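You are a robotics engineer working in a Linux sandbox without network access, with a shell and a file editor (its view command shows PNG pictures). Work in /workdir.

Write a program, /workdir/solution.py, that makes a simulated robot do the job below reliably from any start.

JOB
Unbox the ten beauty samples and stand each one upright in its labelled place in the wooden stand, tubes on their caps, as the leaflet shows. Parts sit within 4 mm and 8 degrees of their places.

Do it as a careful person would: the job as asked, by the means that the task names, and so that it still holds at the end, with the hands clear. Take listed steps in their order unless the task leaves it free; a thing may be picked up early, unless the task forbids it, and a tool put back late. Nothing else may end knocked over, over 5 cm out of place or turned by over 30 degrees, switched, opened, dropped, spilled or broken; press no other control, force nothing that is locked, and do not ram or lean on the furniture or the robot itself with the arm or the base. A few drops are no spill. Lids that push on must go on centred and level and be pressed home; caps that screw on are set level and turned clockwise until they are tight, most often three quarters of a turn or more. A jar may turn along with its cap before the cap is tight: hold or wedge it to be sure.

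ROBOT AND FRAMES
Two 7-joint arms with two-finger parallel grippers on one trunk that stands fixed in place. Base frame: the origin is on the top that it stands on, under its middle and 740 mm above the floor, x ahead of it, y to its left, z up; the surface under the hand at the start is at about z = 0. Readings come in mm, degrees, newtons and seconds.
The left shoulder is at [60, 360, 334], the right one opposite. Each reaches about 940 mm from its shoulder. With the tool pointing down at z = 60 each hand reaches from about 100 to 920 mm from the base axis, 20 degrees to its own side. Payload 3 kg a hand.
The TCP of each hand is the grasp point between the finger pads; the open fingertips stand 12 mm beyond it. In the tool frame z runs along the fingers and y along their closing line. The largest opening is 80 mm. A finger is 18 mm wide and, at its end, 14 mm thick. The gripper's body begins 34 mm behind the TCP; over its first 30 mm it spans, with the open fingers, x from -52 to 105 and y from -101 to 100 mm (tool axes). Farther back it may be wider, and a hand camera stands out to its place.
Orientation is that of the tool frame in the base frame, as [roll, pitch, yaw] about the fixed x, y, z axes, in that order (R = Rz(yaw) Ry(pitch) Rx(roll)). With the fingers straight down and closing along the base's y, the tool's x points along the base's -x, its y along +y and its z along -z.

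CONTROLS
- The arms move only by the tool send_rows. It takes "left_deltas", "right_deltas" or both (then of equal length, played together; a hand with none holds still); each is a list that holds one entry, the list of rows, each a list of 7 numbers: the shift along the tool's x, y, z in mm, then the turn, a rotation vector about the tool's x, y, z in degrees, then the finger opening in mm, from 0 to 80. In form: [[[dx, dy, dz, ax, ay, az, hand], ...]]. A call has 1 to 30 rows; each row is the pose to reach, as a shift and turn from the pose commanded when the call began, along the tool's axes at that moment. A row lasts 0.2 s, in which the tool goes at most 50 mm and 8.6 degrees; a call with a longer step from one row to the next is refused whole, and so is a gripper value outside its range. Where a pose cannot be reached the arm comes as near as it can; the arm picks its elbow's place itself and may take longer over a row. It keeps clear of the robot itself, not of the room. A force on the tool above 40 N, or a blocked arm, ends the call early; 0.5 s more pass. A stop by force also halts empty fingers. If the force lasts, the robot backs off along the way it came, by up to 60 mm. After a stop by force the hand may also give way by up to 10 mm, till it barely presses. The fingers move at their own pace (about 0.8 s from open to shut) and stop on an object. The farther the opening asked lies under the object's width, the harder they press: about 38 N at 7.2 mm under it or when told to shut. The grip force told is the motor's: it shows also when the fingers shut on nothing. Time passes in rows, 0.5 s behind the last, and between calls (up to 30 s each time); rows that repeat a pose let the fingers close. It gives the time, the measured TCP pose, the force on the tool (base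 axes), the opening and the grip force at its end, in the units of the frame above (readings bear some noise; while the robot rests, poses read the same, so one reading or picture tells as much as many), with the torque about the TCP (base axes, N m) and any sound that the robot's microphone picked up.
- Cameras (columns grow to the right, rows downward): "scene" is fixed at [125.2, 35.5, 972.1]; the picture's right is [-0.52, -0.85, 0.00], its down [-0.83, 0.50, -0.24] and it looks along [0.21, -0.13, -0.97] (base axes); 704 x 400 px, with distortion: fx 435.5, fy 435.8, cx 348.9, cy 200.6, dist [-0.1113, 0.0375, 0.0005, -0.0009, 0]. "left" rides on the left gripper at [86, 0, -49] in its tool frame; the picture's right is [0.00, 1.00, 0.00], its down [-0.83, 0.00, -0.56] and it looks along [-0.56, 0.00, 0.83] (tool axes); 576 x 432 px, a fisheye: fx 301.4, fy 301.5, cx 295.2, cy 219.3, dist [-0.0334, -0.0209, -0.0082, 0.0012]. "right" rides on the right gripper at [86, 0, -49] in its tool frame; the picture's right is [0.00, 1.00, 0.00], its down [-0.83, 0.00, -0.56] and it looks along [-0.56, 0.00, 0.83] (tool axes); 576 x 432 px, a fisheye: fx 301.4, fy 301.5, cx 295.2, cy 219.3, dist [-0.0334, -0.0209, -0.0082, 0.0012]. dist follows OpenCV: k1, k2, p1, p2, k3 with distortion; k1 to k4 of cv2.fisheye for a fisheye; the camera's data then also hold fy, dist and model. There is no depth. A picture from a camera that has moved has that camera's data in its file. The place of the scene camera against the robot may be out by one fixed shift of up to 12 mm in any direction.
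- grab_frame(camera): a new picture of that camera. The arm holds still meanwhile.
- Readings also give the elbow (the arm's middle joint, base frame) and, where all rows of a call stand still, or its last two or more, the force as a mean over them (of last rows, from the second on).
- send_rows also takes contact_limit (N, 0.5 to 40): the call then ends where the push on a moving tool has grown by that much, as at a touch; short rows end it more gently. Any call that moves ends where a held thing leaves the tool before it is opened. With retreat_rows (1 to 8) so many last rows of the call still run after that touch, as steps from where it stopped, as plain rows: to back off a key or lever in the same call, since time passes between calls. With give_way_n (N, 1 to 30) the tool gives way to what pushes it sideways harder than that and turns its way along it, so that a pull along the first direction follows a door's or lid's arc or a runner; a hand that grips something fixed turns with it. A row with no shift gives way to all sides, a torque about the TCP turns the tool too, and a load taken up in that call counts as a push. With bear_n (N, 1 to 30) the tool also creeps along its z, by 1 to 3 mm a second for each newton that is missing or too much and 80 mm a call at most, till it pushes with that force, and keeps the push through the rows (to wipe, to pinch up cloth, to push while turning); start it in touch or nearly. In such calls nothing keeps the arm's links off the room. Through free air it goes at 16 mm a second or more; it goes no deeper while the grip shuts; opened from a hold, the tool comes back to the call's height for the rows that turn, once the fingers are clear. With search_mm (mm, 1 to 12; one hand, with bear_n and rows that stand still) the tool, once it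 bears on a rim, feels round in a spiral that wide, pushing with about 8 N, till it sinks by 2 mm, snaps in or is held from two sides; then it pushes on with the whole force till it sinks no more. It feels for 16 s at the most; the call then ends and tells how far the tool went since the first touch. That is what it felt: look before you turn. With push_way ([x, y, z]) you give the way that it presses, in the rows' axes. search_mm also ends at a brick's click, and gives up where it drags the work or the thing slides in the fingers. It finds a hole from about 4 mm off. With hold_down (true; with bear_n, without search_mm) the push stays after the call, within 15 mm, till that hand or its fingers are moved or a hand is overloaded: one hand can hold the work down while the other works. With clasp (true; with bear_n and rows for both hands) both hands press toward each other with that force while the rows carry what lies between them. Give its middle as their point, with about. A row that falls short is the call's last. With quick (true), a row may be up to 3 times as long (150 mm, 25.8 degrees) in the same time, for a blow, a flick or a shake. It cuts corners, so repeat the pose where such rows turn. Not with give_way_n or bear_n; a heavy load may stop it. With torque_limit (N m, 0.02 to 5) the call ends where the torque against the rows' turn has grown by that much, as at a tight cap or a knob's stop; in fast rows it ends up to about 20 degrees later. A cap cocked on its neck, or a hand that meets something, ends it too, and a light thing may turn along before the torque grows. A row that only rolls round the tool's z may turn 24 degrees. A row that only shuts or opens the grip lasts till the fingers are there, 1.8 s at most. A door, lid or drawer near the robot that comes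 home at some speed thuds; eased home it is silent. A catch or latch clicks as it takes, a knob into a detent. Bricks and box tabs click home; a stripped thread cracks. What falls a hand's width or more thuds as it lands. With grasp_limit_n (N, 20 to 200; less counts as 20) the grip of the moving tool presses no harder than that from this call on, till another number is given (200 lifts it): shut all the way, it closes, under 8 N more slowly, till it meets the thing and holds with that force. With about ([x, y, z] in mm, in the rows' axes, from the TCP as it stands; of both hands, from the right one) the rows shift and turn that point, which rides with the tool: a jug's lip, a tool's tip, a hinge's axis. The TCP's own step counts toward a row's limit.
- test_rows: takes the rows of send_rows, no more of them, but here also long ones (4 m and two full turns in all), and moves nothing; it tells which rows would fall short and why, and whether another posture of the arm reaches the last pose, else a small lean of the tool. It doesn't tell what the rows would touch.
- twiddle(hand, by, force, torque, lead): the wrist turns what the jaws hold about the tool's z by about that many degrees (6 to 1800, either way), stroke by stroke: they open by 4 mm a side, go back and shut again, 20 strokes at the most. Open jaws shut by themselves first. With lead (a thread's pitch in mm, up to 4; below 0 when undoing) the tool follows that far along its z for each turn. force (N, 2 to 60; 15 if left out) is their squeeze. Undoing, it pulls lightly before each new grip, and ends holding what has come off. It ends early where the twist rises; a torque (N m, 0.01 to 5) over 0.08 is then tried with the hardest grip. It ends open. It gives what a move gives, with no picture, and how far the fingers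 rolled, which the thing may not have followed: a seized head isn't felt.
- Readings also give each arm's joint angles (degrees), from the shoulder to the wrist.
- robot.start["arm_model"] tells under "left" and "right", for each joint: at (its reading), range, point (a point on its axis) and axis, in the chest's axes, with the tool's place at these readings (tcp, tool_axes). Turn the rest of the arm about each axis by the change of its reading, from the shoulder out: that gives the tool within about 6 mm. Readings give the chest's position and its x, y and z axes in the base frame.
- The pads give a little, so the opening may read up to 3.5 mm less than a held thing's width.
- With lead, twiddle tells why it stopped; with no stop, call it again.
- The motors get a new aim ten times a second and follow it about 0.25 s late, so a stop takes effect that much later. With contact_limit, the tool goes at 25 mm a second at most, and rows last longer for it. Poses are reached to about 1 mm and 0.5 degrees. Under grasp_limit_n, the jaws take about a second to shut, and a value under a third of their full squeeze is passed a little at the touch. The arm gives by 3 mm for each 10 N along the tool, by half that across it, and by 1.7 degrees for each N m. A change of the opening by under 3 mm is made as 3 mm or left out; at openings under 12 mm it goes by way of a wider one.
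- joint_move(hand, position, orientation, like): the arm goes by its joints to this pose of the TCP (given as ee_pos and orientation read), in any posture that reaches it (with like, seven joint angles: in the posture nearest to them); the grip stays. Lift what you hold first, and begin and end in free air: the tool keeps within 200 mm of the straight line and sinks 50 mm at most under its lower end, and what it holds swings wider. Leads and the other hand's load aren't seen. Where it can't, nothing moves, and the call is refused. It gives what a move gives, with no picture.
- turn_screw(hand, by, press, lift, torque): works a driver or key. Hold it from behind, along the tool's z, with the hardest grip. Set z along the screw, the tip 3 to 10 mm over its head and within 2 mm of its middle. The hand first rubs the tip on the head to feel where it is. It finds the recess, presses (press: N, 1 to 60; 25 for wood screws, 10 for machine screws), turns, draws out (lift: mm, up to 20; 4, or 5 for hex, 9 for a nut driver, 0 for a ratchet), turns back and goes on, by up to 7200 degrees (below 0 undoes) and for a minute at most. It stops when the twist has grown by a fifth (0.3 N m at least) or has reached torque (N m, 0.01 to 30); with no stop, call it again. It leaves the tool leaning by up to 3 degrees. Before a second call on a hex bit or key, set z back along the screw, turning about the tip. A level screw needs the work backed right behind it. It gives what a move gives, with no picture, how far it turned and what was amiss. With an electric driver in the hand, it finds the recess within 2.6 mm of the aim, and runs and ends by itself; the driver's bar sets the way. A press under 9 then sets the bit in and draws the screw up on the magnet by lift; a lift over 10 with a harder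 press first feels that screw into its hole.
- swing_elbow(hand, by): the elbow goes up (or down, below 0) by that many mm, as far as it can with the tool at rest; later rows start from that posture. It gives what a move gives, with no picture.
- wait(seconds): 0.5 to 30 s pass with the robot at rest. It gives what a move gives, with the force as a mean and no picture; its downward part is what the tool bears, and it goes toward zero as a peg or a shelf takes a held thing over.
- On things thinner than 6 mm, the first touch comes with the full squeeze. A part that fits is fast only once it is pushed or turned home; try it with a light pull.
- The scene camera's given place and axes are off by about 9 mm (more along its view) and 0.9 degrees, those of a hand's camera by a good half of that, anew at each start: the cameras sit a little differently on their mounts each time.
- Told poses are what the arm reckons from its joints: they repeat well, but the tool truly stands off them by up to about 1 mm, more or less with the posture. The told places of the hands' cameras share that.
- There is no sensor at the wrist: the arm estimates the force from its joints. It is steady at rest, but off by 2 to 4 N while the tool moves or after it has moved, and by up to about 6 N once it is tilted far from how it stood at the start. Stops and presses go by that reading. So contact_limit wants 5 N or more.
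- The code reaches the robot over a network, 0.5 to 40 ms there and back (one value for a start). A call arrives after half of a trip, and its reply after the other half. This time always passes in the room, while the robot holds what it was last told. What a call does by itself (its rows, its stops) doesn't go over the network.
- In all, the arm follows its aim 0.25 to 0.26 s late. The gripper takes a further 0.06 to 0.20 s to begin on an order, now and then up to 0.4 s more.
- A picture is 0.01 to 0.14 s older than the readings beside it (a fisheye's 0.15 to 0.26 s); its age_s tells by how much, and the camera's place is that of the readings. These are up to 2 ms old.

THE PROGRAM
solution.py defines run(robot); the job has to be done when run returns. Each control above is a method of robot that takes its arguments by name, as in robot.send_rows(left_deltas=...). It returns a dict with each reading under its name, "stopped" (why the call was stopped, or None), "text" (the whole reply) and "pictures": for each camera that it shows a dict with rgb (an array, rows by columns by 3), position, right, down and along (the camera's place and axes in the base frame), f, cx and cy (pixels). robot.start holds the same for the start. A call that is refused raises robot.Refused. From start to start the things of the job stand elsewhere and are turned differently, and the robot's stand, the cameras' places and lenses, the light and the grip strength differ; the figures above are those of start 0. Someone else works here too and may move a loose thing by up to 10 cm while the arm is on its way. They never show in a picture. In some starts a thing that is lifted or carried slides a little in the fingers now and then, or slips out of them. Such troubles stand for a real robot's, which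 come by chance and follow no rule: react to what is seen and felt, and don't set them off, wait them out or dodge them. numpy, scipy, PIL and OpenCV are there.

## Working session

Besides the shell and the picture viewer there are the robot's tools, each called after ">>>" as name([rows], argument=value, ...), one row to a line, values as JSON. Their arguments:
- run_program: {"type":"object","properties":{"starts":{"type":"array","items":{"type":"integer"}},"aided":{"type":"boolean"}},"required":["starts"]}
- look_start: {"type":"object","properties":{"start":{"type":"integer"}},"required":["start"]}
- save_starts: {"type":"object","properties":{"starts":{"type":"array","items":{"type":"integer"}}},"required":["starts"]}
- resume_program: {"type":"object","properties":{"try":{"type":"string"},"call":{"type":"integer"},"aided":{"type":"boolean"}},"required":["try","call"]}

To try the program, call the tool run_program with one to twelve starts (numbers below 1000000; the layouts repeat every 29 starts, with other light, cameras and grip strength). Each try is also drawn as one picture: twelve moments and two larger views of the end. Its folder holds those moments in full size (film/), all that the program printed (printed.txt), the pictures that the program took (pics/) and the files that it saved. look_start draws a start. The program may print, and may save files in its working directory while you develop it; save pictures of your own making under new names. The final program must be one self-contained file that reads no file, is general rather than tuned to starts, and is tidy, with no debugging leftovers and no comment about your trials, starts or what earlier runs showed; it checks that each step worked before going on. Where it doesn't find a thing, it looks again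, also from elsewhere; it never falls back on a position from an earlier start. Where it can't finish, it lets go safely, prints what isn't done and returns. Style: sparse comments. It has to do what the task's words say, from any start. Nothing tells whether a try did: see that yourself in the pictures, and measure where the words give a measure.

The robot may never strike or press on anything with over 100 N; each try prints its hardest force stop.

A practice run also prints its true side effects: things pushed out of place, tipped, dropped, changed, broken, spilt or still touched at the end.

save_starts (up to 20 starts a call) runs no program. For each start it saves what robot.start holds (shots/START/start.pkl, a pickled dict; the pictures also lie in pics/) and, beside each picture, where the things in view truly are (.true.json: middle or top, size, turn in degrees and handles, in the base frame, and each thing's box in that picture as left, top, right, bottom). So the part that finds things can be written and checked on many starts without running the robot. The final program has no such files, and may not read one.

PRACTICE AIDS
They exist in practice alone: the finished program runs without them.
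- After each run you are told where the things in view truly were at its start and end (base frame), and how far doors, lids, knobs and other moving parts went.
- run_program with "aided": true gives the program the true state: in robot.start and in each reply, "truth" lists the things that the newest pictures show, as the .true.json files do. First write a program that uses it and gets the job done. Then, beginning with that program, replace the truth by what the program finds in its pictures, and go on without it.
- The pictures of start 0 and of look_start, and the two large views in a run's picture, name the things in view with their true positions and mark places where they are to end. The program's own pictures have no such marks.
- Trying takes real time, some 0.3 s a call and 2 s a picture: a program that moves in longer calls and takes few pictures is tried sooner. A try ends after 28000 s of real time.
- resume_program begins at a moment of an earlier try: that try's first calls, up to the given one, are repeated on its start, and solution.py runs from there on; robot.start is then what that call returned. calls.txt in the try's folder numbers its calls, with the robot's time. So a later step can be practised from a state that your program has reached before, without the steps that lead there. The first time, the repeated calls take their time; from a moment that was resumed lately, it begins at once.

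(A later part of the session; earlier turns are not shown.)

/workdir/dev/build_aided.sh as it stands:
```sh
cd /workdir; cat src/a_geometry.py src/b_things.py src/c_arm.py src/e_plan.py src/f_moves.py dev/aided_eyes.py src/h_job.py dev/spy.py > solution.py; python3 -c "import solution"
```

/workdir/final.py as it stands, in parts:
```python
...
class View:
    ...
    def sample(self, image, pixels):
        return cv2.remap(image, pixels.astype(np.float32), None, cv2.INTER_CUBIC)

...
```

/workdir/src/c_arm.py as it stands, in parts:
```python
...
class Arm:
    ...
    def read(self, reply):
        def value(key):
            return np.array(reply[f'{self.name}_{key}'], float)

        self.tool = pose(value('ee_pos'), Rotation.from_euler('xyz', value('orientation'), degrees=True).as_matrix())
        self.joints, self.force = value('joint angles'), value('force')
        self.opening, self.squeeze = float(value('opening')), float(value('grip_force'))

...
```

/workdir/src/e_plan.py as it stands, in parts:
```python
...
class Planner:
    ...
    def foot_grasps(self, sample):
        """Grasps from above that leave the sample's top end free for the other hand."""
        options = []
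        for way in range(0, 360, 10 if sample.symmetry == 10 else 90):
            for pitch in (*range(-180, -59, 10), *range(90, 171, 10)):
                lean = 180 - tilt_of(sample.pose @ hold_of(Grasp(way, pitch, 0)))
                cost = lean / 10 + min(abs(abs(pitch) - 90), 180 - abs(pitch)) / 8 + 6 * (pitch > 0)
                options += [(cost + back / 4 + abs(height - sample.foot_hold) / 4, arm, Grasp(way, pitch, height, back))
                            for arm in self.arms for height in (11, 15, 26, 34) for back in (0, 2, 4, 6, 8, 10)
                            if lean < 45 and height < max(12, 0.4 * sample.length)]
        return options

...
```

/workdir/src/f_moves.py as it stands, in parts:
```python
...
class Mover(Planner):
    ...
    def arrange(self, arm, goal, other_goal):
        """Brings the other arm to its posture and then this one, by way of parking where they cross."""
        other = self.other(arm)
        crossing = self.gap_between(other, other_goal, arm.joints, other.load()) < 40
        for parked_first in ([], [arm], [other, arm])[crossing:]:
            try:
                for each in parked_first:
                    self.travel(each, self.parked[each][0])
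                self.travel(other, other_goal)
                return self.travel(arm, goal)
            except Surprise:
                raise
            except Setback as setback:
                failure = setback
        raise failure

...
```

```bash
        if not believed(match) or size(carry(match.pose, sample.corners) - carry(before, sample.corners)).max() > 7:
            sample.forget()
            raise Surprise(f'the {sample.name} has been moved')

    def measure_hold(self, arm, view, *more_views):
        """Measures how the sample sits in the fingers; tells how far that is from what was thought."""
        sample = arm.held
        before = arm.tool @ inverse(arm.hold)
        spread = HELD if view.arm is arm else OFFERED
        match = self.fit(sample, [view], before, spread, arm.tool)
        if not believed(match, 0.8) or abs(match.steps / spread).max() > 2.5:
            views = [view, *more_views]
            swung = [arm.tool @ spun(Y, swing) @ inverse(arm.hold) for swing in (0, -15, 15, -30, 30, -50, 50)]
            wide = max((self.fit(sample, views, guess, SLID, arm.tool, rounds=5) for guess in swung), key=merit)
            wide = self.fit(sample, [view], wide.pose, spread, arm.tool)
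            match = wide if merit(wide) > merit(match) + 0.06 else match
        if believed(match, 0.55):
            sample.pose, arm.hold = match.pose, inverse(match.pose) @ arm.tool
        return size(carry(sample.pose, sample.corners) - carry(before, sample.corners)).max()

    def measure_stand(self, view):
        match = self.fit(self.stand, [view], levelled(self.stand.pose), HOLDER_SETTLED)
        if believed(match, 0.7):
            for sample in self.samples:
                if sample.done:
                    sample.pose = match.pose @ inverse(self.stand.pose) @ sample.pose
            self.stand.pose = match.pose

    def inspect(self, sample, views):
        """Checks that a sample stands in its place; if in doubt, it has to be looked for."""
        match = self.fit(sample, views, sample.pose, SEATED)
        expected, sample.pose = sample.pose, match.pose
        sample.done = believed(match, 0.65) and self.seated(sample)
        sample.pose = expected
        if not sample.done:
            sample.forget()
'''
s=s.replace('''class Watcher(Mover):
''','''class Watcher(Mover):
    surveyed = False

''')
open(p,'w').write(s)
E
cat > src/h_job.py <<'E'


# ---------------------------------------------------------------- the job

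HOVER = 14
NUDGES = [(0, 0), (0, 0), (2, 0), (-2, 0), (0, 2), (0, -2)]


class Job(Watcher):
    @contextmanager
    def trying(self, sample, reach):
        """Brings the arms to a reach, and counts it against that reach if the work there fails."""
        try:
            self.arrange(reach.arm, reach.top, reach.other_posture)
            yield reach.arm
        except Surprise:
            raise
        except Setback:
            sample.failures[sector(reach.arm, reach.grasp)] += 1
            raise

    def close_on(self, arm, sample, grasp):
        """Slides the open fingers over the sample and grips it."""
        hold, opening = hold_of(grasp), arm.asked
        self.go(arm, arm.trimmed(sample.pose @ hold), pace=5, contact_limit=8)
        arm.set_fingers(0)
        if arm.opening < 0.4 or abs(arm.opening + 1.3 - width_at_pads(sample, hold)) > 4:
            arm.set_fingers(opening)
            raise Setback(f'the fingers missed the {sample.name}')
        arm.held, arm.hold = sample, hold

    def take(self, sample):
        reach = self.plan_take(sample)
        hold = hold_of(reach.grasp)
        with self.trying(sample, reach) as arm:
            self.review(self.snap(arm, opening_for(sample, reach.grasp, TAKE_PLAY)))
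            self.go(arm, raised(sample.pose @ hold, STANDOFF))
            self.sight(arm, sample)
            try:
                self.go(arm, raised(sample.pose @ hold, 40))
                self.close_on(arm, sample, reach.grasp)
            except Setback:
                sample.forget()
                raise
            self.rise(arm)
            self.measure_hold(arm, self.snap(arm))

    def hand_over(self, giver, meeting):
        sample, taker = giver.held, self.other(giver)
        self.arrange(taker, meeting.taker_posture, meeting.giver_posture)
        own_view = self.snap(giver)
        if self.measure_hold(giver, self.snap(taker, opening_for(sample, meeting.grasp, TAKE_PLAY)), own_view) > 8:
            raise Surprise(f'the {sample.name} has slid in the fingers')
        start = taker.aim
        try:
            self.go(taker, backed(sample.pose @ hold_of(meeting.grasp), 45))
            self.close_on(taker, sample, meeting.grasp)
        except Setback:
            sample.failures[sector(taker, meeting.grasp)] += 1
            taker.glide(start, pace=15)
            self.check_grip(giver)
            raise
        giver.held = None
        giver.set_fingers(opening_for(sample, grasp_of(giver.hold), TAKE_PLAY))
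        giver.glide(backed(giver.aim, STANDOFF), pace=15)
        self.measure_hold(taker, self.snap(taker))

    def lower(self, arm, goal):
        """Lowers the held sample slowly till it touches; tells how far above the goal it stays."""
        depth, goal = arm.tool[Z, 3] - goal[Z, 3], arm.trimmed(goal)
        steps = [*np.arange(1.5, min(depth, 10), 1.5), *np.arange(12, depth - 1, 3), depth, depth]
        arm.rows([raised(goal, depth - step) for step in steps], contact_limit=6)
        self.check_grip(arm)
        return arm.tool[Z, 3] - goal[Z, 3]

    def release(self, arm, at, play):
        sample, arm.held = arm.held, None
        sample.pose = at
        arm.set_fingers(opening_for(sample, grasp_of(arm.hold), play))
        self.rise(arm)

    def align(self, arm):
        view = self.snap(arm)
        self.review(view)
        self.measure_stand(view)
        if self.measure_hold(arm, view) > 6:
            raise Surprise(f'the {arm.held.name} has slid in the fingers')

    def put(self, sample, put):
        seat = inverse(self.stand.pose) @ put.at
        with self.trying(sample, put.reach) as arm:
            self.align(arm)
            for nudge in NUDGES:
                self.go(arm, raised(self.stand.pose @ seat @ arm.hold, HOLE_DEPTH + HOVER))
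                self.align(arm)
                goal = self.stand.pose @ seat @ arm.hold
                goal = pose(np.r_[nudge[0] * unit(goal[:2, X]) + nudge[1] * unit(goal[:2, Y]), 0]) @ goal
                self.go(arm, raised(goal, HOLE_DEPTH + 4), pace=5, contact_limit=8)
                if self.lower(arm, raised(goal, put.drop - 0.5)) < max(2.5, 7 - put.drop):
                    break
            else:
                sample.failures['put'] += 1
                raise Setback(f'the {sample.name} did not go in')
            self.release(arm, self.stand.pose @ seat, RELEASE_PLAY)
        view = self.snap(arm)
        self.measure_stand(view)
        self.inspect(sample, [view])

    def set_down(self, arm):
        sample, put = arm.held, self.plan_rest(arm)
        self.arrange(arm, put.reach.top, put.reach.other_posture)
        self.measure_hold(arm, self.snap(arm))
        self.go(arm, raised(put.at @ arm.hold, HOVER))
        self.lower(arm, raised(put.at @ arm.hold, -4))
        self.release(arm, put.at, TAKE_PLAY)
        sample.forget()

    def advance(self, sample):
        """Takes the next step that the state of things calls for."""
        arm = self.holding(sample)
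        missing = [each for each in self.samples if each.pose is None and each.failures['find'] < 2]
        if not self.surveyed:
            self.surveys += 1
            self.survey(TOURS[self.surveys % 3 == 0])
            self.surveyed = True
        elif missing:
            try:
                self.find(missing[0])
            except Surprise:
                raise
            except Setback:
                missing[0].failures['find'] += 1
                raise
        elif sample.pose is None:
            return
        elif arm is None:
            self.take(sample)
        elif not sample.thin and sample.failures.pop('put', 0):
            self.set_down(arm)
        elif put := self.plan_put(arm):
            self.put(sample, put)
        elif meeting := self.plan_meeting(arm):
            self.hand_over(arm, meeting)
        else:
            self.set_down(arm)

    def attempt(self, step, *arguments):
        try:
            step(*arguments)
        except Setback as setback:
            print(setback)
            for arm in self.arms:
                with suppress(Surprise):
                    self.rise(arm)

    def bring(self, sample):
        for _ in range(16):
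            if not sample.done:
                self.attempt(self.advance, sample)
        for _ in range(3):
            if arm := self.holding(sample):
                self.attempt(self.set_down, arm)

    def check_all(self):
        views = [self.look(self.stand.middle(self.stand.pose), 280, bearing, 55) for bearing in (-40, 0, 40)]
        self.measure_stand(views[1])
        for sample in self.samples:
            if sample.done:
                self.inspect(sample, views)

    def run(self):
        self.surveys = 0
        for arm in self.arms:
            arm.glide(raised(arm.aim, max(0, 360 - arm.aim[Z, 3])))
        for _ in range(3):
            for sample in self.samples:
                self.bring(sample)
            if self.surveyed:
                self.attempt(self.check_all)
            if all(sample.done for sample in self.samples):
                break
        right, left = self.arms
        self.attempt(self.arrange, right, self.parked[right][0], self.parked[left][0])
        left_over = [sample.name for sample in self.samples if not sample.done]
        print(f'Not in their places: {", ".join(left_over)}.' if left_over else 'All ten samples stand in their places.')


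def run(robot):
    Job(robot).run()
E
sed -i 's/^from functools import cache/from contextlib import contextmanager, suppress\nfrom functools import cache/' src/a_geometry.py
cat > dev/spy.py <<'E'


import pickle as _pk, traceback as _tb, time as _tm, sys as _sys
_KEYS=dict(zip([s.name for s in make_samples()],['large','small','shampoo','mask','hand cream','polish','vial','lipstick','balm','serum']),stand='sample stand',box='july')
def _who(k=2,n=9):
    f=_sys._getframe(k); out=[]
    while f and len(out)<n:
        if f.f_code.co_name not in('<genexpr>','<listcomp>','run','call','<module>','__enter__','attempt','advance','bring','rows','glide','_fit','_run'): out.append(f.f_code.co_name)
        if f.f_code.co_name=='run': break
        f=f.f_back
    return '<'.join(out)
class _Spy:
    def __init__(s,r):
        s.r=r; s.start=r.start; s.Refused=r.Refused; s.log=[]; s.calls=[]; s.last=r.start; s.txt=open('trace.txt','w'); s.n=0; s.job=None; s.truth={}; s.refused=0; s.forces=0
    def note(s,t): s.txt.write(t+'\n'); s.txt.flush()
    def __getattr__(s,name):
        def call(**kw):
            s.n+=1; who=_who(1)
            try: r=getattr(s.r,name)(**kw)
            except s.Refused as e:
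                s.n-=1; s.refused+=1; s.note(f"  REFUSED {who} {kw.get('hand')} {np.round(kw.get('like',0))} {str(e)[:150]}"); raise
            st={k:v for k,v in r.items() if k not in('pictures','truth','text')}
            if name=='grab_frame':
                J=s.job; a=[a for a in J.arms if a.name==kw['camera']][0]
                r2={k:v for k,v in r.items() if k!='text'}; r2['state']={k:v for k,v in s.last.items() if k not in('pictures','truth','text')}; r2['call']=s.n
                r2['extra']=dict(hold=a.hold,held=a.held and a.held.name,holds={b.name:(b.held and b.held.name,b.hold) for b in J.arms},stand=J.stand.pose,box=J.box.pose,leaflet=J.leaflet.pose,wall=J.wall.pose,poses={x.name:x.pose for x in J.samples},last={x.name:x.last_pose for x in J.samples},done={x.name:x.done for x in J.samples},mounts=[b.mount for b in J.arms])
                s.truth={t['name']:t for t in r.get('truth',[])}
                s.log.append((who.replace('snap<',''),kw['camera'],r2)); s.note(f'{s.n} PIC {len(s.log)-1} {kw["camera"][0]} {who}')
            elif name!='test_rows':
                s.last=r; h=kw.get('hand') or ('left' if 'left_deltas' in kw else 'right')
                odd={k:v for k,v in st.items() if k not in s.start and 'mean' not in k and 'allow' not in k and 'stopped' not in k}
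                stop=str(r['stopped'] or '').replace('the force on the tool changed by as much as was asked','CONTACT')
                line=f"{s.n} t{r['t']} {name[:4]} {h[0]} {who} p{np.round(r[h+'_ee_pos'],1)} q{np.round(r[h+'_joint angles']).astype(int)} F{r[h+'_force']} op{r[h+'_opening']} {stop} {odd or ''}"
                s.note(line); s.calls.append((s.n,name,kw,st))
                if (r['stopped'] or odd) and not ('lower' in who and 'CONTACT' in stop and 'heard' not in odd): print(s.n,who,stop[:90],str(odd or '')[:90])
            return r
        return call
_S=None
_fit0=Watcher.fit
def _fit(self,thing,views,guess,spread,pivot=None,rounds=4):
    m=_fit0(self,thing,views,guess,spread,pivot,rounds); who=_who(2,3)
    if 'review' in who and (m.seen<50 or m.edges>0.68): return m
    t=[t for n,t in _S.truth.items() if _KEYS[thing.name] in n and 'leaflet' not in n]
    e=f" err{thing.middle(m.pose)-t[0]['centre']} tilt{tilt_of(m.pose):.0f}/{t[0]['tilt']}" if t else ''
    _S.note(f"    fit {who} {thing.name} v{len(views)} e{m.edges:.2f} c{m.colour:.2f} s{m.spill:.2f} n{m.seen} {m.steps} at{thing.middle(m.pose)}{e}")
    return m
Watcher.fit=_fit
def _wrap(name):
    f=getattr(Job,name)
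    def call(self,*a):
        t=_tm.time(); r=f(self,*a)
        def d(x):
            if isinstance(x,Reach): return f"{x.arm.name[0]}{np.array(x.grasp)}"
            if isinstance(x,Put): return f"{d(x.reach)} drop {x.drop}"
            if isinstance(x,Meeting): return str(np.array(x.grasp))
            return str(getattr(x,'name',x if x is None or isinstance(x,float) else ''))[:14]
        _S.note(f"  == {name} {d(a[0])} -> {d(r)} {_tm.time()-t:.1f}s"); return r
    setattr(Job,name,call)
for _n in ('plan_take','plan_put','plan_meeting','plan_rest','lower'): _wrap(_n)
_print=print
def print(*a):
    _print(f'[{_S.n}]',*a); _S.note('!!! '+' '.join(map(str,a)))
def run(robot):
    global _S
    np.set_printoptions(precision=1,suppress=True,linewidth=200)
    _S=s=_Spy(robot); t0=_tm.time()
    try: s.job=Job(s); s.job.run()
    except Exception: _tb.print_exc(limit=-5)
    finally:
        _pk.dump(s.log,open('log.pkl','wb')); _pk.dump((robot.start,s.calls),open('calls.pkl','wb')); print('real',round(_tm.time()-t0),'cpu',round(_tm.process_time()),'pics',len(s.log),'t',s.last['t'],'refused',s.refused)
E
cat > dev/build.sh <<'E'
cd /workdir; cat src/*.py > final.py; cat final.py ${1:-dev/spy.py} > solution.py; python3 -c "import solution"
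E
cat > dev/mock.py <<'E'
import sys,pickle,time,numpy as np
sys.path.insert(0,'/workdir/dev')
from lay import layout
def load(*parts):
    ns={}
    for p in parts: exec(compile(open(f'/workdir/src/{p}.py').read(),f'/workdir/src/{p}.py','exec'),ns)
    return ns
KEYS=['large','small','shampoo','mask','hand cream','polish','vial','lipstick','balm','serum']
def tpose(ns,t,length=None):
    R=ns['rot'](2,t['yaw']+90)@ns['rot'](1,t['tilt'] if t['tilt']>30 else 0)
    return ns['pose'](np.array(t['centre'])-R[:,2]*t['size'][2]/2,R)
def set_truth(ns,J,T):
    P=ns['pose'];rot=ns['rot']
    for n,t in T.items():
        if n=='sample stand': J.stand.pose=tpose(ns,t)
        elif 'july' in n: J.box.pose=tpose(ns,t)
        elif 'leaflet' in n:
            J.leaflet.pose=P(t['centre'][:2]+[0],rot(2,t['yaw']+90))@P((-96.5,0,0),rot(1,27)); J.wall.pose=P((t['centre'][0]+105,0,0))
        else:
            for k,s in zip(KEYS,J.samples):
                if k in n: s.pose=tpose(ns,t)
    if J.stand.pose is None: J.stand.pose=P((0,-345,0))@J.box.pose
    if J.box.pose is None: J.box.pose=P((0,345,0))@J.stand.pose
class R0:
    def __init__(s,n): s.start=pickle.load(open(f'/workdir/shots/{n}/start.pkl','rb'))
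if __name__=='__main__':
    ns=load('a_geometry','b_things','c_arm','e_plan'); globals().update({k:v for k,v in ns.items() if k[0]!='_'})
    for n in eval(sys.argv[1]):
        J=Planner(R0(n)); set_truth(ns,J,layout(n)); print('layout',n,J.stand.pose[:2,3],flush=True)
        for s in J.samples:
            t=time.time()
            try: r=J.plan_take(s)
            except Setback as e: print('  ',e); s.pose=J.stand.pose@s.seat; continue
            gap=lambda r,at,play,d:round(float(clearance(*hand_balls(raised(at@hold_of(r.grasp),d),opening_for(s,r.grasp,play)),J.obstacles(s))),1)
            ag=lambda r:round(float(J.gap_between(r.arm,r.top,r.other_posture)))
            g=lambda r:tuple(round(float(x)) for x in r.grasp[:4])
            g0=gap(r,s.pose,4.5,0); txt=f'take {r.arm.name[0]}{g(r)} gap {g0} arms {ag(r)} {r.top.round().astype(int)}'; a=r.arm; a.held,a.hold=s,hold_of(r.grasp); p=J.plan_put(a); bad=g0<2.5 or ag(r)<30 or a.strain(r.top)>8
            if not p and (m:=J.plan_meeting(a)):
                a.held=None; a=J.other(a); a.held,a.hold=s,hold_of(m.grasp); p=J.plan_put(a); txt+=' meet'
            if p:
                g1=gap(p.reach,J.stand.pose@s.seat,2,p.drop); turn=round((p.reach.grasp.way-grasp_of(a.hold).way)%360)%360
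                txt+=f' put {a.name[0]}{g(p.reach)} gap {g1} arms {ag(p.reach)} turn {turn} drop {p.drop} {p.reach.top.round().astype(int)}'; bad|=g1<2.5 or ag(p.reach)<30 or turn!=0 or a.strain(p.reach.top)>8
            else: txt+=' NO PUT'; bad=True
            if bad or len(sys.argv)>2: print(f'  {s.name:13s}{time.time()-t:4.1f}s',txt,flush=True)
            a.held=None; s.pose=J.stand.pose@s.seat
E
bash dev/build.sh; (dev/py dev/mock.py "[2,15,28]" a > v/a.txt & dev/py dev/mock.py "[27,20,0]" a > v/b.txt; wait); cat v/a.txt v/b.txt
```

```text
layout 2 [ 356. -220.]
  large sachet  0.0s take r(90, 0, 88, 0) gap 18.0 arms 80 [ 45  29  13  90  -7  62 -30] put r(90, 0, 88, 0) gap 40.0 arms 370 turn 0 drop 0 [ 33 -15   2 147   2  50 -58]
  small sachet  0.0s take r(90, 0, 70, 0) gap 15.6 arms 80 [ 27   7  19 125  -3  48 -42] put r(90, 0, 70, 0) gap 7.8 arms 424 turn 0 drop 0 [ 17 -20   7 155   5  47 -70]
  shampoo can   0.6s take l(150, 0, 92, 0) gap 24.3 arms 378 [  33  -10   -1  142    0   48 -178] put l(150, 0, 92, 0) gap 8.5 arms 80 turn 0 drop 0 [  55   36   10   78   -6   66 -145]
  mask tube     2.3s take r(0, -90, 11, 2) gap 3.4 arms 65 [ 53  23  17 111   2  50  68] meet put l(90, 0, 76, 0) gap 9.0 arms 80 turn 0 drop 4 [  45   57   38   53  -32   79 -195]
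  hand cream    2.2s take l(0, -90, 11, 4) gap 3.6 arms 80 [ 36 -11  21 155  17  42  42] meet put r(0, 0, 68, 0) gap 24.0 arms 336 turn 0 drop 0 [ 45 -22  -1 158   0  44  45]
  nail polish   0.2s take l(30, 0, 62, 0) gap 9.2 arms 80 [ 14  -6  32 142   5  44  72] put l(30, 0, 62, 0) gap 8.1 arms 80 turn 0 drop 0 [ 49  12  14 120  -4  49  95]
  scent vial    0.2s take l(335, 0, 56, 0) gap 19.4 arms 431 [ 23 -24   0 162   0  42  -2] put l(335, 0, 56, 0) gap 9.0 arms 80 turn 0 drop 0 [ 54  19  11 111  -5  51  42]
  lipstick      0.1s take l(0, 0, 71, 0) gap 32.0 arms 338 [ 41 -13  -1 149   0  44  40] put l(0, 0, 71, 0) gap 6.4 arms 64 turn 0 drop 0 [ 54  24  13 100  -6  56  70]
  lip balm      4.6s take l(220, 24, 42, 0) gap 7.4 arms 357 [ 34 -17   4 160 -37  38 -72] put l(220, 24, 42, 0) gap 3.3 arms 21 turn 0 drop 8 [ 72  40   1  78 -24  73 -58]
  serum carton  2.7s take r(0, -90, 26, 6) gap 4.0 arms 80 [ 55  10  11 130  -3  40  68] meet put l(0, 0, 62, 0) gap 12.7 arms 80 turn 0 drop 0 [63 44  9 69 -7 67 72]
layout 15 [ 306. -320.]
  large sachet  0.0s take l(270, 0, 88, 0) gap 15.0 arms 364 [ 48 -16 -12 149  -4  47 -50] put l(270, 0, 88, 0) gap 40.0 arms 80 turn 0 drop 0 [ 51  23  14  99  -4  60 -25]
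  small sachet  0.1s take l(90, 0, 70, 0) gap 15.2 arms 80 [ -22   27   78  124  -33   55 -195] put l(90, 0, 70, 0) gap 7.8 arms 80 turn 0 drop 0 [  45   43   29   75  -18   68 -195]
  shampoo can   4.2s take l(255, -12, 92, 0) gap 18.3 arms 306 [ 15  -9  28 141  22  43 -78] put l(255, -12, 92, 0) gap 8.8 arms 80 turn 0 drop 0 [ 60  46  11  64  -1  61 -38]
  mask tube     2.4s take l(0, -80, 11, 4) gap 4.2 arms 351 [-62  80 100 162 -59  80  98] meet put r(90, -12, 88, 0) gap 25.0 arms 80 turn 0 drop 0 [ -71  -53   49  161   48   77 -148]
  hand cream    2.8s take r(0, -90, 11, 4) gap 3.6 arms 80 [-53  58 103 159 -56  63 100] meet put l(0, 0, 68, 0) gap 16.8 arms 65 turn 0 drop 0 [ 53  15  16 115  -5  51  72]
  nail polish   0.2s take l(330, 0, 62, 0) gap 16.4 arms 80 [ 65   2  -7 132   0  45  28] put l(330, 0, 62, 0) gap 8.8 arms 64 turn 0 drop 0 [ 57  24  15 103  -7  54  45]
  scent vial    0.3s take l(335, 0, 56, 0) gap 19.4 arms 349 [ 34 -23   7 160   4  42  12] put l(335, 0, 56, 0) gap 9.0 arms 56 turn 0 drop 0 [ 59  32  16  91 -10  58  52]
  lipstick      0.2s take l(0, 0, 68, 0) gap 7.0 arms 80 [  57    8    7  124   -1   48 -130] put l(0, 0, 68, 0) gap 6.4 arms 41 turn 0 drop 4 [63 39 13 77 -9 65 78]
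  lip balm      5.1s take l(30, 0, 36, 0) gap 4.0 arms 302 [ 47 -12   0 154   0  38  78] put l(30, 0, 36, 0) gap 2.0 arms 33 turn 0 drop 4 [ 72  53   3  57  -3  70 105]
  serum carton  2.3s take l(0, -100, 26, 8) gap 4.5 arms 80 [ 78 -16 -15 162 -25  31  85] meet put r(270, 36, 72, 0) gap 1.7 arms 336 turn 0 drop 11 [  69   79 -116  161   59  124   -5]
layout 28 [ 306. -120.]
  large sachet  0.1s take r(90, 0, 88, 0) gap 18.0 arms 80 [ 55  43  13  68  -9  70 -22] put r(90, 0, 88, 0) gap 40.0 arms 80 turn 0 drop 0 [ 53 -10  -5 142   1  49 -42]
  small sachet  0.0s take r(90, 0, 70, 0) gap 15.6 arms 80 [ 47  14   9 115  -3  51 -32] put r(90, 0, 70, 0) gap 7.8 arms 345 turn 0 drop 0 [ 37 -18   3 154   3  47 -52]
  shampoo can   0.6s take l(215, 0, 92, 0) gap 40.0 arms 437 [  27  -27   -4  158   -2   49 -120] put l(215, 0, 92, 0) gap 16.0 arms 80 turn 0 drop 0 [ 47  16  16 110  -5  55 -80]
  mask tube     5.7s take r(0, -80, 34, 8) gap 4.4 arms 18 [59 40 16 84  9 64 68] meet put l(90, 0, 88, 0) gap 17.0 arms 80 turn 0 drop 0 [  35   29   35   96  -18   61 -195]
  hand cream    3.1s take r(0, -90, 11, 4) gap 3.6 arms 67 [ 52  10  19 131   8  43  65] meet put l(0, 0, 68, 0) gap 13.5 arms 80 turn 0 drop 0 [ 36 -15  23 150   8  44  52]
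  nail polish   1.9s take r(330, 0, 66, 0) gap 5.0 arms 80 [ 61  -5   1 140   0  44  88] put r(330, 0, 66, 0) gap 8.9 arms 301 turn 0 drop 0 [ 55 -21   1 157   0  44  85]
  scent vial    1.5s take r(345, 12, 56, 0) gap 20.0 arms 66 [56 43 14 72  3 67 80] put r(345, 12, 56, 0) gap 7.8 arms 324 turn 0 drop 0 [ 35 -24  12 160  20  51  48]
  lipstick      0.2s take l(0, 0, 71, 0) gap 10.0 arms 315 [  46  -14   -1  150    0   44 -182] put l(0, 0, 71, 0) gap 6.4 arms 80 turn 0 drop 0 [ 57   6   9 126  -1  48  68]
  lip balm      5.4s take l(340, 24, 42, 0) gap 7.4 arms 442 [ 20 -19   0 157   0  66   0] put l(220, 24, 42, 0) gap 3.3 arms 55 turn 240 drop 8 [ 67  21   8 109 -28  64 -50]
  serum carton  3.9s take r(0, -90, 26, 6) gap 4.0 arms 53 [ 63  22  12 113  -6  46  78] meet put l(0, 0, 62, 0) gap 12.7 arms 60 turn 0 drop 0 [ 56  23  16 105  -7  54  75]
layout 27 [ 306. -170.]
  large sachet  0.0s take r(90, 0, 88, 0) gap 18.0 arms 80 [ 53  32  11  85  -6  64 -25] put r(90, 0, 88, 0) gap 40.0 arms 321 turn 0 drop 0 [ 36 -16   8 148   5  50 -50]
  small sachet  0.0s take r(90, 0, 70, 0) gap 15.6 arms 80 [ 35   8  18 124  -3  48 -35] put r(90, 0, 70, 0) gap 7.8 arms 387 turn 0 drop 0 [ 39 -24  -6 159  -1  47 -55]
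  shampoo can   0.7s take l(35, 0, 92, 0) gap 40.0 arms 399 [ 30 -22   0 154   0  48  65] put l(35, 0, 92, 0) gap 16.0 arms 80 turn 0 drop 0 [ 52  23  14  99  -6  59 102]
  mask tube     4.3s take r(0, -80, 11, 4) gap 4.2 arms 27 [ 59  30  15 100  13  57  65] meet put l(90, 0, 88, 0) gap 17.0 arms 80 turn 0 drop 0 [  45   36   27   82  -17   66 -195]
  hand cream    2.6s take r(0, -90, 11, 4) gap 3.6 arms 80 [ 56   3  13 140  12  42  60] meet put l(0, 0, 68, 0) gap 24.0 arms 80 turn 0 drop 0 [-37  34 101 140 -42  56  92]
  nail polish   0.3s take l(330, 0, 58, 0) gap 15.8 arms 302 [ 21 -18  26 154  12  43   8] put l(330, 0, 58, 0) gap 8.8 arms 80 turn 0 drop 4 [ 59   2   6 134   0  44  35]
  scent vial    9.3s take r(0, -90, 11, 8) gap 4.0 arms 80 [ 61  48  10  68  -8  64 -20] meet put l(335, 0, 56, 0) gap 9.0 arms 76 turn 0 drop 0 [ 46   9  21 125  -4  46  45]
  lipstick      0.3s take l(0, 0, 71, 0) gap 32.0 arms 361 [ 31 -27   8 161   5  46  35] put l(0, 0, 71, 0) gap 6.4 arms 71 turn 0 drop 0 [ 50  14  19 116  -6  51  72]
  lip balm      6.0s take l(10, 24, 42, 0) gap 7.4 arms 429 [  9 -18  13 156  18  64  20] put l(220, 24, 42, 0) gap 3.3 arms 18 turn 210 drop 8 [ 68  29  10  96 -28  69 -50]
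  serum carton  3.5s take r(0, -90, 26, 6) gap 4.0 arms 62 [ 62  14  11 124  -4  42  75] meet put l(0, 0, 62, 0) gap 12.7 arms 53 turn 0 drop 0 [ 58  31  17  92 -10  59  78]
layout 20 [ 356. -170.]
  large sachet  0.0s take r(90, 0, 88, 0) gap 18.0 arms 80 [ 46  36  13  79  -8  66 -18] put r(90, 0, 88, 0) gap 40.0 arms 335 turn 0 drop 0 [ 36  -9   3 142   3  50 -52]
  small sachet  0.1s take l(270, 10, 70, 0) gap 12.6 arms 307 [  6  -4  36 137  -8  51 -55] put l(270, 10, 70, 0) gap 18.6 arms 80 turn 0 drop 0 [ 45  24  14  99 -10  68 -28]
  shampoo can   0.6s take l(285, 0, 92, 0) gap 18.2 arms 394 [ 20 -13   9 146   3  48 -60] put l(285, 0, 92, 0) gap 27.6 arms 80 turn 0 drop 0 [ 53  27   9  92  -5  61 -12]
  mask tube     3.0s take r(0, -90, 11, 2) gap 3.4 arms 59 [58 33 13 95  2 54 80] meet put l(90, 0, 76, 0) gap 9.0 arms 80 turn 0 drop 4 [  37   44   37   75  -26   69 -195]
  hand cream    2.6s take r(0, -90, 11, 4) gap 3.6 arms 80 [ 51   7  16 135  11  41  70] meet put l(0, 0, 68, 0) gap 16.9 arms 80 turn 0 drop 0 [ 22  -3  34 138   2  45  55]
  nail polish   0.2s take l(330, 0, 58, 0) gap 9.9 arms 80 [ 55  -9  -3 147  -1  42   0] put l(330, 0, 58, 0) gap 8.8 arms 80 turn 0 drop 4 [ 34   6  26 129  -4  45  32]
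  scent vial    1.8s take l(345, 12, 56, 0) gap 8.4 arms 489 [ 12 -25  -2 161 -14  51 -48] put l(345, 12, 56, 0) gap 7.8 arms 80 turn 0 drop 0 [ 46  16  14 114   5  59  42]
  lipstick      0.1s take l(0, 0, 71, 0) gap 32.3 arms 362 [ 26 -20  10 155   5  45  20] put l(0, 0, 71, 0) gap 6.4 arms 80 turn 0 drop 0 [ 51  17  14 112  -5  52  68]
  lip balm      5.2s take l(220, 24, 39, 0) gap 4.4 arms 408 [ 46 -23 -19 165 -53  34 -80] put l(220, 24, 39, 0) gap 3.3 arms 42 turn 0 drop 11 [ 68  31   5  93 -27  68 -55]
  serum carton  2.9s take r(0, -90, 26, 6) gap 4.0 arms 80 [ 52  19  16 117  -8  44  85] meet put l(0, 0, 62, 0) gap 12.7 arms 80 turn 0 drop 0 [57 34 13 86 -8 61 72]
layout 0 [ 356. -270.]
  large sachet  0.0s take r(90, 0, 88, 0) gap 18.0 arms 80 [ 40  22  15 101  -6  58 -32] put r(90, 0, 88, 0) gap 40.0 arms 399 turn 0 drop 0 [ 14 -20  14 151   8  50 -68]
  small sachet  0.0s take r(90, 0, 70, 0) gap 14.9 arms 308 [  7   2  35 132  -2  46 -48] put r(90, 0, 70, 0) gap 7.8 arms 456 turn 0 drop 0 [  9 -24   7 158   5  48 -78]
  shampoo can   0.7s take l(200, 0, 92, 0) gap 18.2 arms 339 [  13   -6   24  137    3   48 -125] put l(200, 0, 92, 0) gap 8.4 arms 80 turn 0 drop 0 [ 61  48   5  58  -4  75 -95]
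  mask tube     2.4s take r(0, -90, 11, 2) gap 3.4 arms 80 [ 46  16  22 122   3  47  65] meet put l(90, 12, 82, 0) gap 7.4 arms 80 turn 0 drop 8 [  45   61   42   49  -33   69 -195]
  hand cream    2.6s take r(0, -100, 11, 4) gap 4.8 arms 80 [ 35 -11  27 155   7  34  55] meet put l(0, 0, 68, 0) gap 9.0 arms 80 turn 0 drop 0 [ 47  11  15 120  -4  49  65]
  nail polish   0.2s take l(30, 0, 62, 0) gap 9.2 arms 80 [ 46   1   4 135   0  45  80] put l(30, 0, 62, 0) gap 8.1 arms 77 turn 0 drop 0 [ 54  19  11 110  -4  52  98]
  scent vial    0.2s take l(335, 0, 56, 0) gap 19.4 arms 396 [ 31 -20  -1 158  -1  42   5] put l(335, 0, 56, 0) gap 9.0 arms 80 turn 0 drop 0 [57 26 11 99 -6 55 45]
  lipstick      0.2s take l(0, 0, 71, 0) gap 13.0 arms 80 [ 60   4  -2 129   0  47 -18] put l(0, 0, 71, 0) gap 6.4 arms 80 turn 0 drop 0 [57 33 14 87 -9 61 72]
  lip balm      5.4s take l(330, 0, 42, 0) gap 10.0 arms 346 [ 37 -12   1 153   0  39   8] put l(330, 0, 42, 0) gap 2.1 arms 75 turn 0 drop 0 [63 44  9 72 -7 64 42]
  serum carton  2.5s take r(0, -90, 26, 6) gap 4.0 arms 80 [ 38   4  25 139  -3  37  65] meet put l(0, 0, 62, 0) gap 12.7 arms 70 turn 0 drop 0 [71 63 -2 36  2 82 70]
```

```bash
cd /workdir; python3 - <<'E'
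p='src/e_plan.py'; s=open(p).read()
s=s.replace("if lean < 45 and height < max(12, 0.4 * sample.length)]","if lean < 45 and height < np.clip(0.4 * sample.length, 12, sample.hulls[0].corners[:, Z].max())]")
open(p,'w').write(s)
E
bash dev/build.sh
```

```text
(no output)
```

>>> run_program(starts=[31,56], aided=true)

```text
start 31: the program ran to its end; ended at 5 s after 5 calls; force stops 0; side effects: none; picture: runs/013_start31/film.png
truly, at the start (base frame, mm): large taming cream sachet middle [446.0, 210.0, 54.0], turned -90.0 degrees; small taming cream sachet middle [446.0, 30.0, 44.0], turned -90.0 degrees; dry shampoo can middle [444.0, 117.0, 57.0], turned -90.0 degrees; mint mask tube middle [295.0, 215.0, 33.0], turned -90.0 degrees; mini hand cream tube middle [294.0, 37.0, 32.0], turned -90.0 degrees; square polish bottle middle [384.0, 25.0, 38.0], turned -90.0 degrees; scent vial middle [386.0, 225.0, 36.0], turned -90.0 degrees; square lipstick middle [384.0, 90.0, 39.0], turned -90.0 degrees; lip balm pot middle [384.0, 160.0, 23.0], turned -90.0 degrees; serum carton middle [293.0, 125.0, 34.0], turned -90.0 degrees; sample stand leaflet middle [612.0, -66.0, 133.0], turned -90.0 degrees; sample stand middle [356.0, -220.0, 23.0], turned -90.0 degrees; open july box middle [356.0, 125.0, 17.0], turned -90.0 degrees
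truly, at the end (base frame, mm): large taming cream sachet middle [446.0, 210.0, 54.0], turned -90.0 degrees; small taming cream sachet middle [446.0, 30.0, 44.0], turned -90.0 degrees; dry shampoo can middle [444.0, 117.0, 57.0], turned -90.0 degrees; mint mask tube middle [295.0, 215.0, 33.0], turned -90.0 degrees; mini hand cream tube middle [294.0, 37.0, 32.0], turned -90.0 degrees; square polish bottle middle [384.0, 25.0, 38.0], turned -90.0 degrees; scent vial middle [386.0, 225.0, 36.0], turned -90.0 degrees; square lipstick middle [384.0, 90.0, 39.0], turned -90.0 degrees; lip balm pot middle [384.0, 160.0, 23.0], turned -90.0 degrees; serum carton middle [293.0, 125.0, 34.0], turned -90.0 degrees; sample stand middle [356.0, -220.0, 23.0], turned -90.0 degrees; open july box middle [356.0, 125.0, 17.0], turned -90.0 degrees; sample stand leaflet middle [612.0, -66.0, 133.0], turned -90.0 degrees
Traceback (most recent call last):
  File "solution.py", line 1387, in survey
    views = self.overview(tour)
  File "solution.py", line 1294, in overview
    return [self.look((x, y, 0), 380, 0, 70, [self.arms[y > 0]]) for x, y in tour]
            ~~~~~~~~~^^^^^^^^^^^^^^^^^^^^^^^^^^^^^^^^^^^^^^^^^^^
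  File "solution.py", line 1290, in look
    arm = self.face(np.asarray(target, float), distance, bearing, dip, arms or self.arms)
  File "solution.py", line 1225, in face
    self.arrange(arm, *postures)
    ~~~~~~~~~~~~^^^^^^^^^^^^^^^^
  File "solution.py", line 1175, in arrange
    for parked_first in ([], [arm], [other, arm])[crossing:]:
                        ~~~~~~~~~~~~~~~~~~~~~~~~~^^^^^^^^^^^
TypeError: slice indices must be integers or None or have an __index__ method
[5] real 2 cpu 1 pics 1 t 5.1 refused 0

start 56: the program ran to its end; ended at 5 s after 5 calls; force stops 0; side effects: none; picture: runs/013_start56/film.png
truly, at the start (base frame, mm): large taming cream sachet middle [396.0, 260.0, 54.0], turned -90.0 degrees; small taming cream sachet middle [396.0, 80.0, 44.0], turned -90.0 degrees; dry shampoo can middle [394.0, 167.0, 57.0], turned -90.0 degrees; mint mask tube middle [245.0, 265.0, 33.0], turned -90.0 degrees; mini hand cream tube middle [244.0, 87.0, 32.0], turned -90.0 degrees; square polish bottle middle [334.0, 75.0, 38.0], turned -90.0 degrees; scent vial middle [351.0, 361.0, 8.0], turned 1.0 degrees; square lipstick middle [334.0, 140.0, 39.0], turned -90.0 degrees; lip balm pot middle [334.0, 210.0, 23.0], turned -90.0 degrees; serum carton middle [243.0, 175.0, 34.0], turned -90.0 degrees; sample stand leaflet middle [568.0, 40.0, 133.0], turned -87.0 degrees; sample stand middle [306.0, -170.0, 23.0], turned -90.0 degrees
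truly, at the end (base frame, mm): large taming cream sachet middle [396.0, 260.0, 54.0], turned -90.0 degrees; small taming cream sachet middle [396.0, 80.0, 44.0], turned -90.0 degrees; dry shampoo can middle [394.0, 167.0, 57.0], turned -90.0 degrees; mint mask tube middle [245.0, 265.0, 33.0], turned -90.0 degrees; mini hand cream tube middle [244.0, 87.0, 32.0], turned -90.0 degrees; square polish bottle middle [334.0, 75.0, 38.0], turned -90.0 degrees; scent vial middle [351.0, 361.0, 8.0], turned 1.0 degrees; square lipstick middle [334.0, 140.0, 39.0], turned -90.0 degrees; lip balm pot middle [334.0, 210.0, 23.0], turned -90.0 degrees; serum carton middle [243.0, 175.0, 34.0], turned -90.0 degrees; sample stand middle [306.0, -170.0, 23.0], turned -90.0 degrees
Traceback (most recent call last):
  File "solution.py", line 1387, in survey
    views = self.overview(tour)
  File "solution.py", line 1294, in overview
    return [self.look((x, y, 0), 380, 0, 70, [self.arms[y > 0]]) for x, y in tour]
            ~~~~~~~~~^^^^^^^^^^^^^^^^^^^^^^^^^^^^^^^^^^^^^^^^^^^
  File "solution.py", line 1290, in look
    arm = self.face(np.asarray(target, float), distance, bearing, dip, arms or self.arms)
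  File "solution.py", line 1225, in face
    self.arrange(arm, *postures)
    ~~~~~~~~~~~~^^^^^^^^^^^^^^^^
  File "solution.py", line 1175, in arrange
    for parked_first in ([], [arm], [other, arm])[crossing:]:
                        ~~~~~~~~~~~~~~~~~~~~~~~~~^^^^^^^^^^^
TypeError: slice indices must be integers or None or have an __index__ method
[5] real 3 cpu 1 pics 1 t 5.4 refused 0
```

```bash
cd /workdir; sed -i 's/crossing = self.gap_between(other, other_goal, arm.joints, other.load()) < 40/crossing = int(self.gap_between(other, other_goal, arm.joints, other.load()) < 40)/' src/f_moves.py; sed -i 's/\[self.arms\[y > 0\]\]/[self.arms[int(y > 0)]]/' src/g_watch.py; bash dev/build.sh; python3 -m pyflakes final.py 2>&1 | head
```

```text
python3.13: No module named pyflakes
```

>>> run_program(starts=[31], aided=true)

```text
start 31: the program ran to its end; ended at 827 s after 593 calls; force stops 0; side effects: none; picture: runs/014_start31/film.png
truly, at the start (base frame, mm): large taming cream sachet middle [446.0, 210.0, 54.0], turned -90.0 degrees; small taming cream sachet middle [446.0, 30.0, 44.0], turned -90.0 degrees; dry shampoo can middle [444.0, 117.0, 57.0], turned -90.0 degrees; mint mask tube middle [295.0, 215.0, 33.0], turned -90.0 degrees; mini hand cream tube middle [294.0, 37.0, 32.0], turned -90.0 degrees; square polish bottle middle [384.0, 25.0, 38.0], turned -90.0 degrees; scent vial middle [386.0, 225.0, 36.0], turned -90.0 degrees; square lipstick middle [384.0, 90.0, 39.0], turned -90.0 degrees; lip balm pot middle [384.0, 160.0, 23.0], turned -90.0 degrees; serum carton middle [293.0, 125.0, 34.0], turned -90.0 degrees; sample stand leaflet middle [612.0, -66.0, 133.0], turned -90.0 degrees; sample stand middle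 [356.0, -220.0, 23.0], turned -90.0 degrees; open july box middle [356.0, 125.0, 17.0], turned -90.0 degrees
truly, at the end (base frame, mm): large taming cream sachet middle [405.0, -98.0, 80.0], turned -74.0 degrees; small taming cream sachet middle [400.0, -208.0, 66.0], turned -90.0 degrees; dry shampoo can middle [401.0, -277.0, 79.0], turned -91.0 degrees; mint mask tube middle [402.0, -338.0, 74.0], turned -89.0 degrees; mini hand cream tube middle [325.0, -96.0, 51.0], turned -88.0 degrees; square polish bottle middle [326.0, -149.0, 42.0], turned -89.0 degrees; scent vial middle [325.0, -196.0, 40.0], turned -89.0 degrees; square lipstick middle [326.0, -238.0, 43.0], turned -90.0 degrees; lip balm pot middle [326.0, -286.0, 27.0], turned -90.0 degrees; serum carton middle [325.0, -342.0, 46.0], turned -90.0 degrees
[62] the large sachet has slid in the fingers
[66] the large sachet has slid in the fingers
[120] the small sachet has been moved
[150] the small sachet has slid in the fingers
[534] the large sachet is nowhere to be seen
[566] no way to take the large sachet
[566] no way to take the large sachet
[566] no way to take the large sachet
[566] no way to take the large sachet
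[566] no way to take the large sachet
[566] no way to take the large sachet
[566] no way to take the large sachet
[566] no way to take the large sachet
[566] no way to take the large sachet
[566] no way to take the large sachet
[566] no way to take the large sachet
[566] no way to take the large sachet
[566] no way to take the large sachet
[566] no way to take the large sachet
[577] no way to take the large sachet
[577] no way to take the large sachet
[577] no way to take the large sachet
[577] no way to take the large sachet
[577] no way to take the large sachet
[577] no way to take the large sachet
[577] no way to take the large sachet
[577] no way to take the large sachet
[577] no way to take the large sachet
[577] no way to take the large sachet
[577] no way to take the large sachet
[577] no way to take the large sachet
[577] no way to take the large sachet
[577] no way to take the large sachet
[577] no way to take the large sachet
[577] no way to take the large sachet
[589] Not in their places: large sachet, hand cream.
[589] real 491 cpu 126 pics 146 t 826.5 refused 4
```

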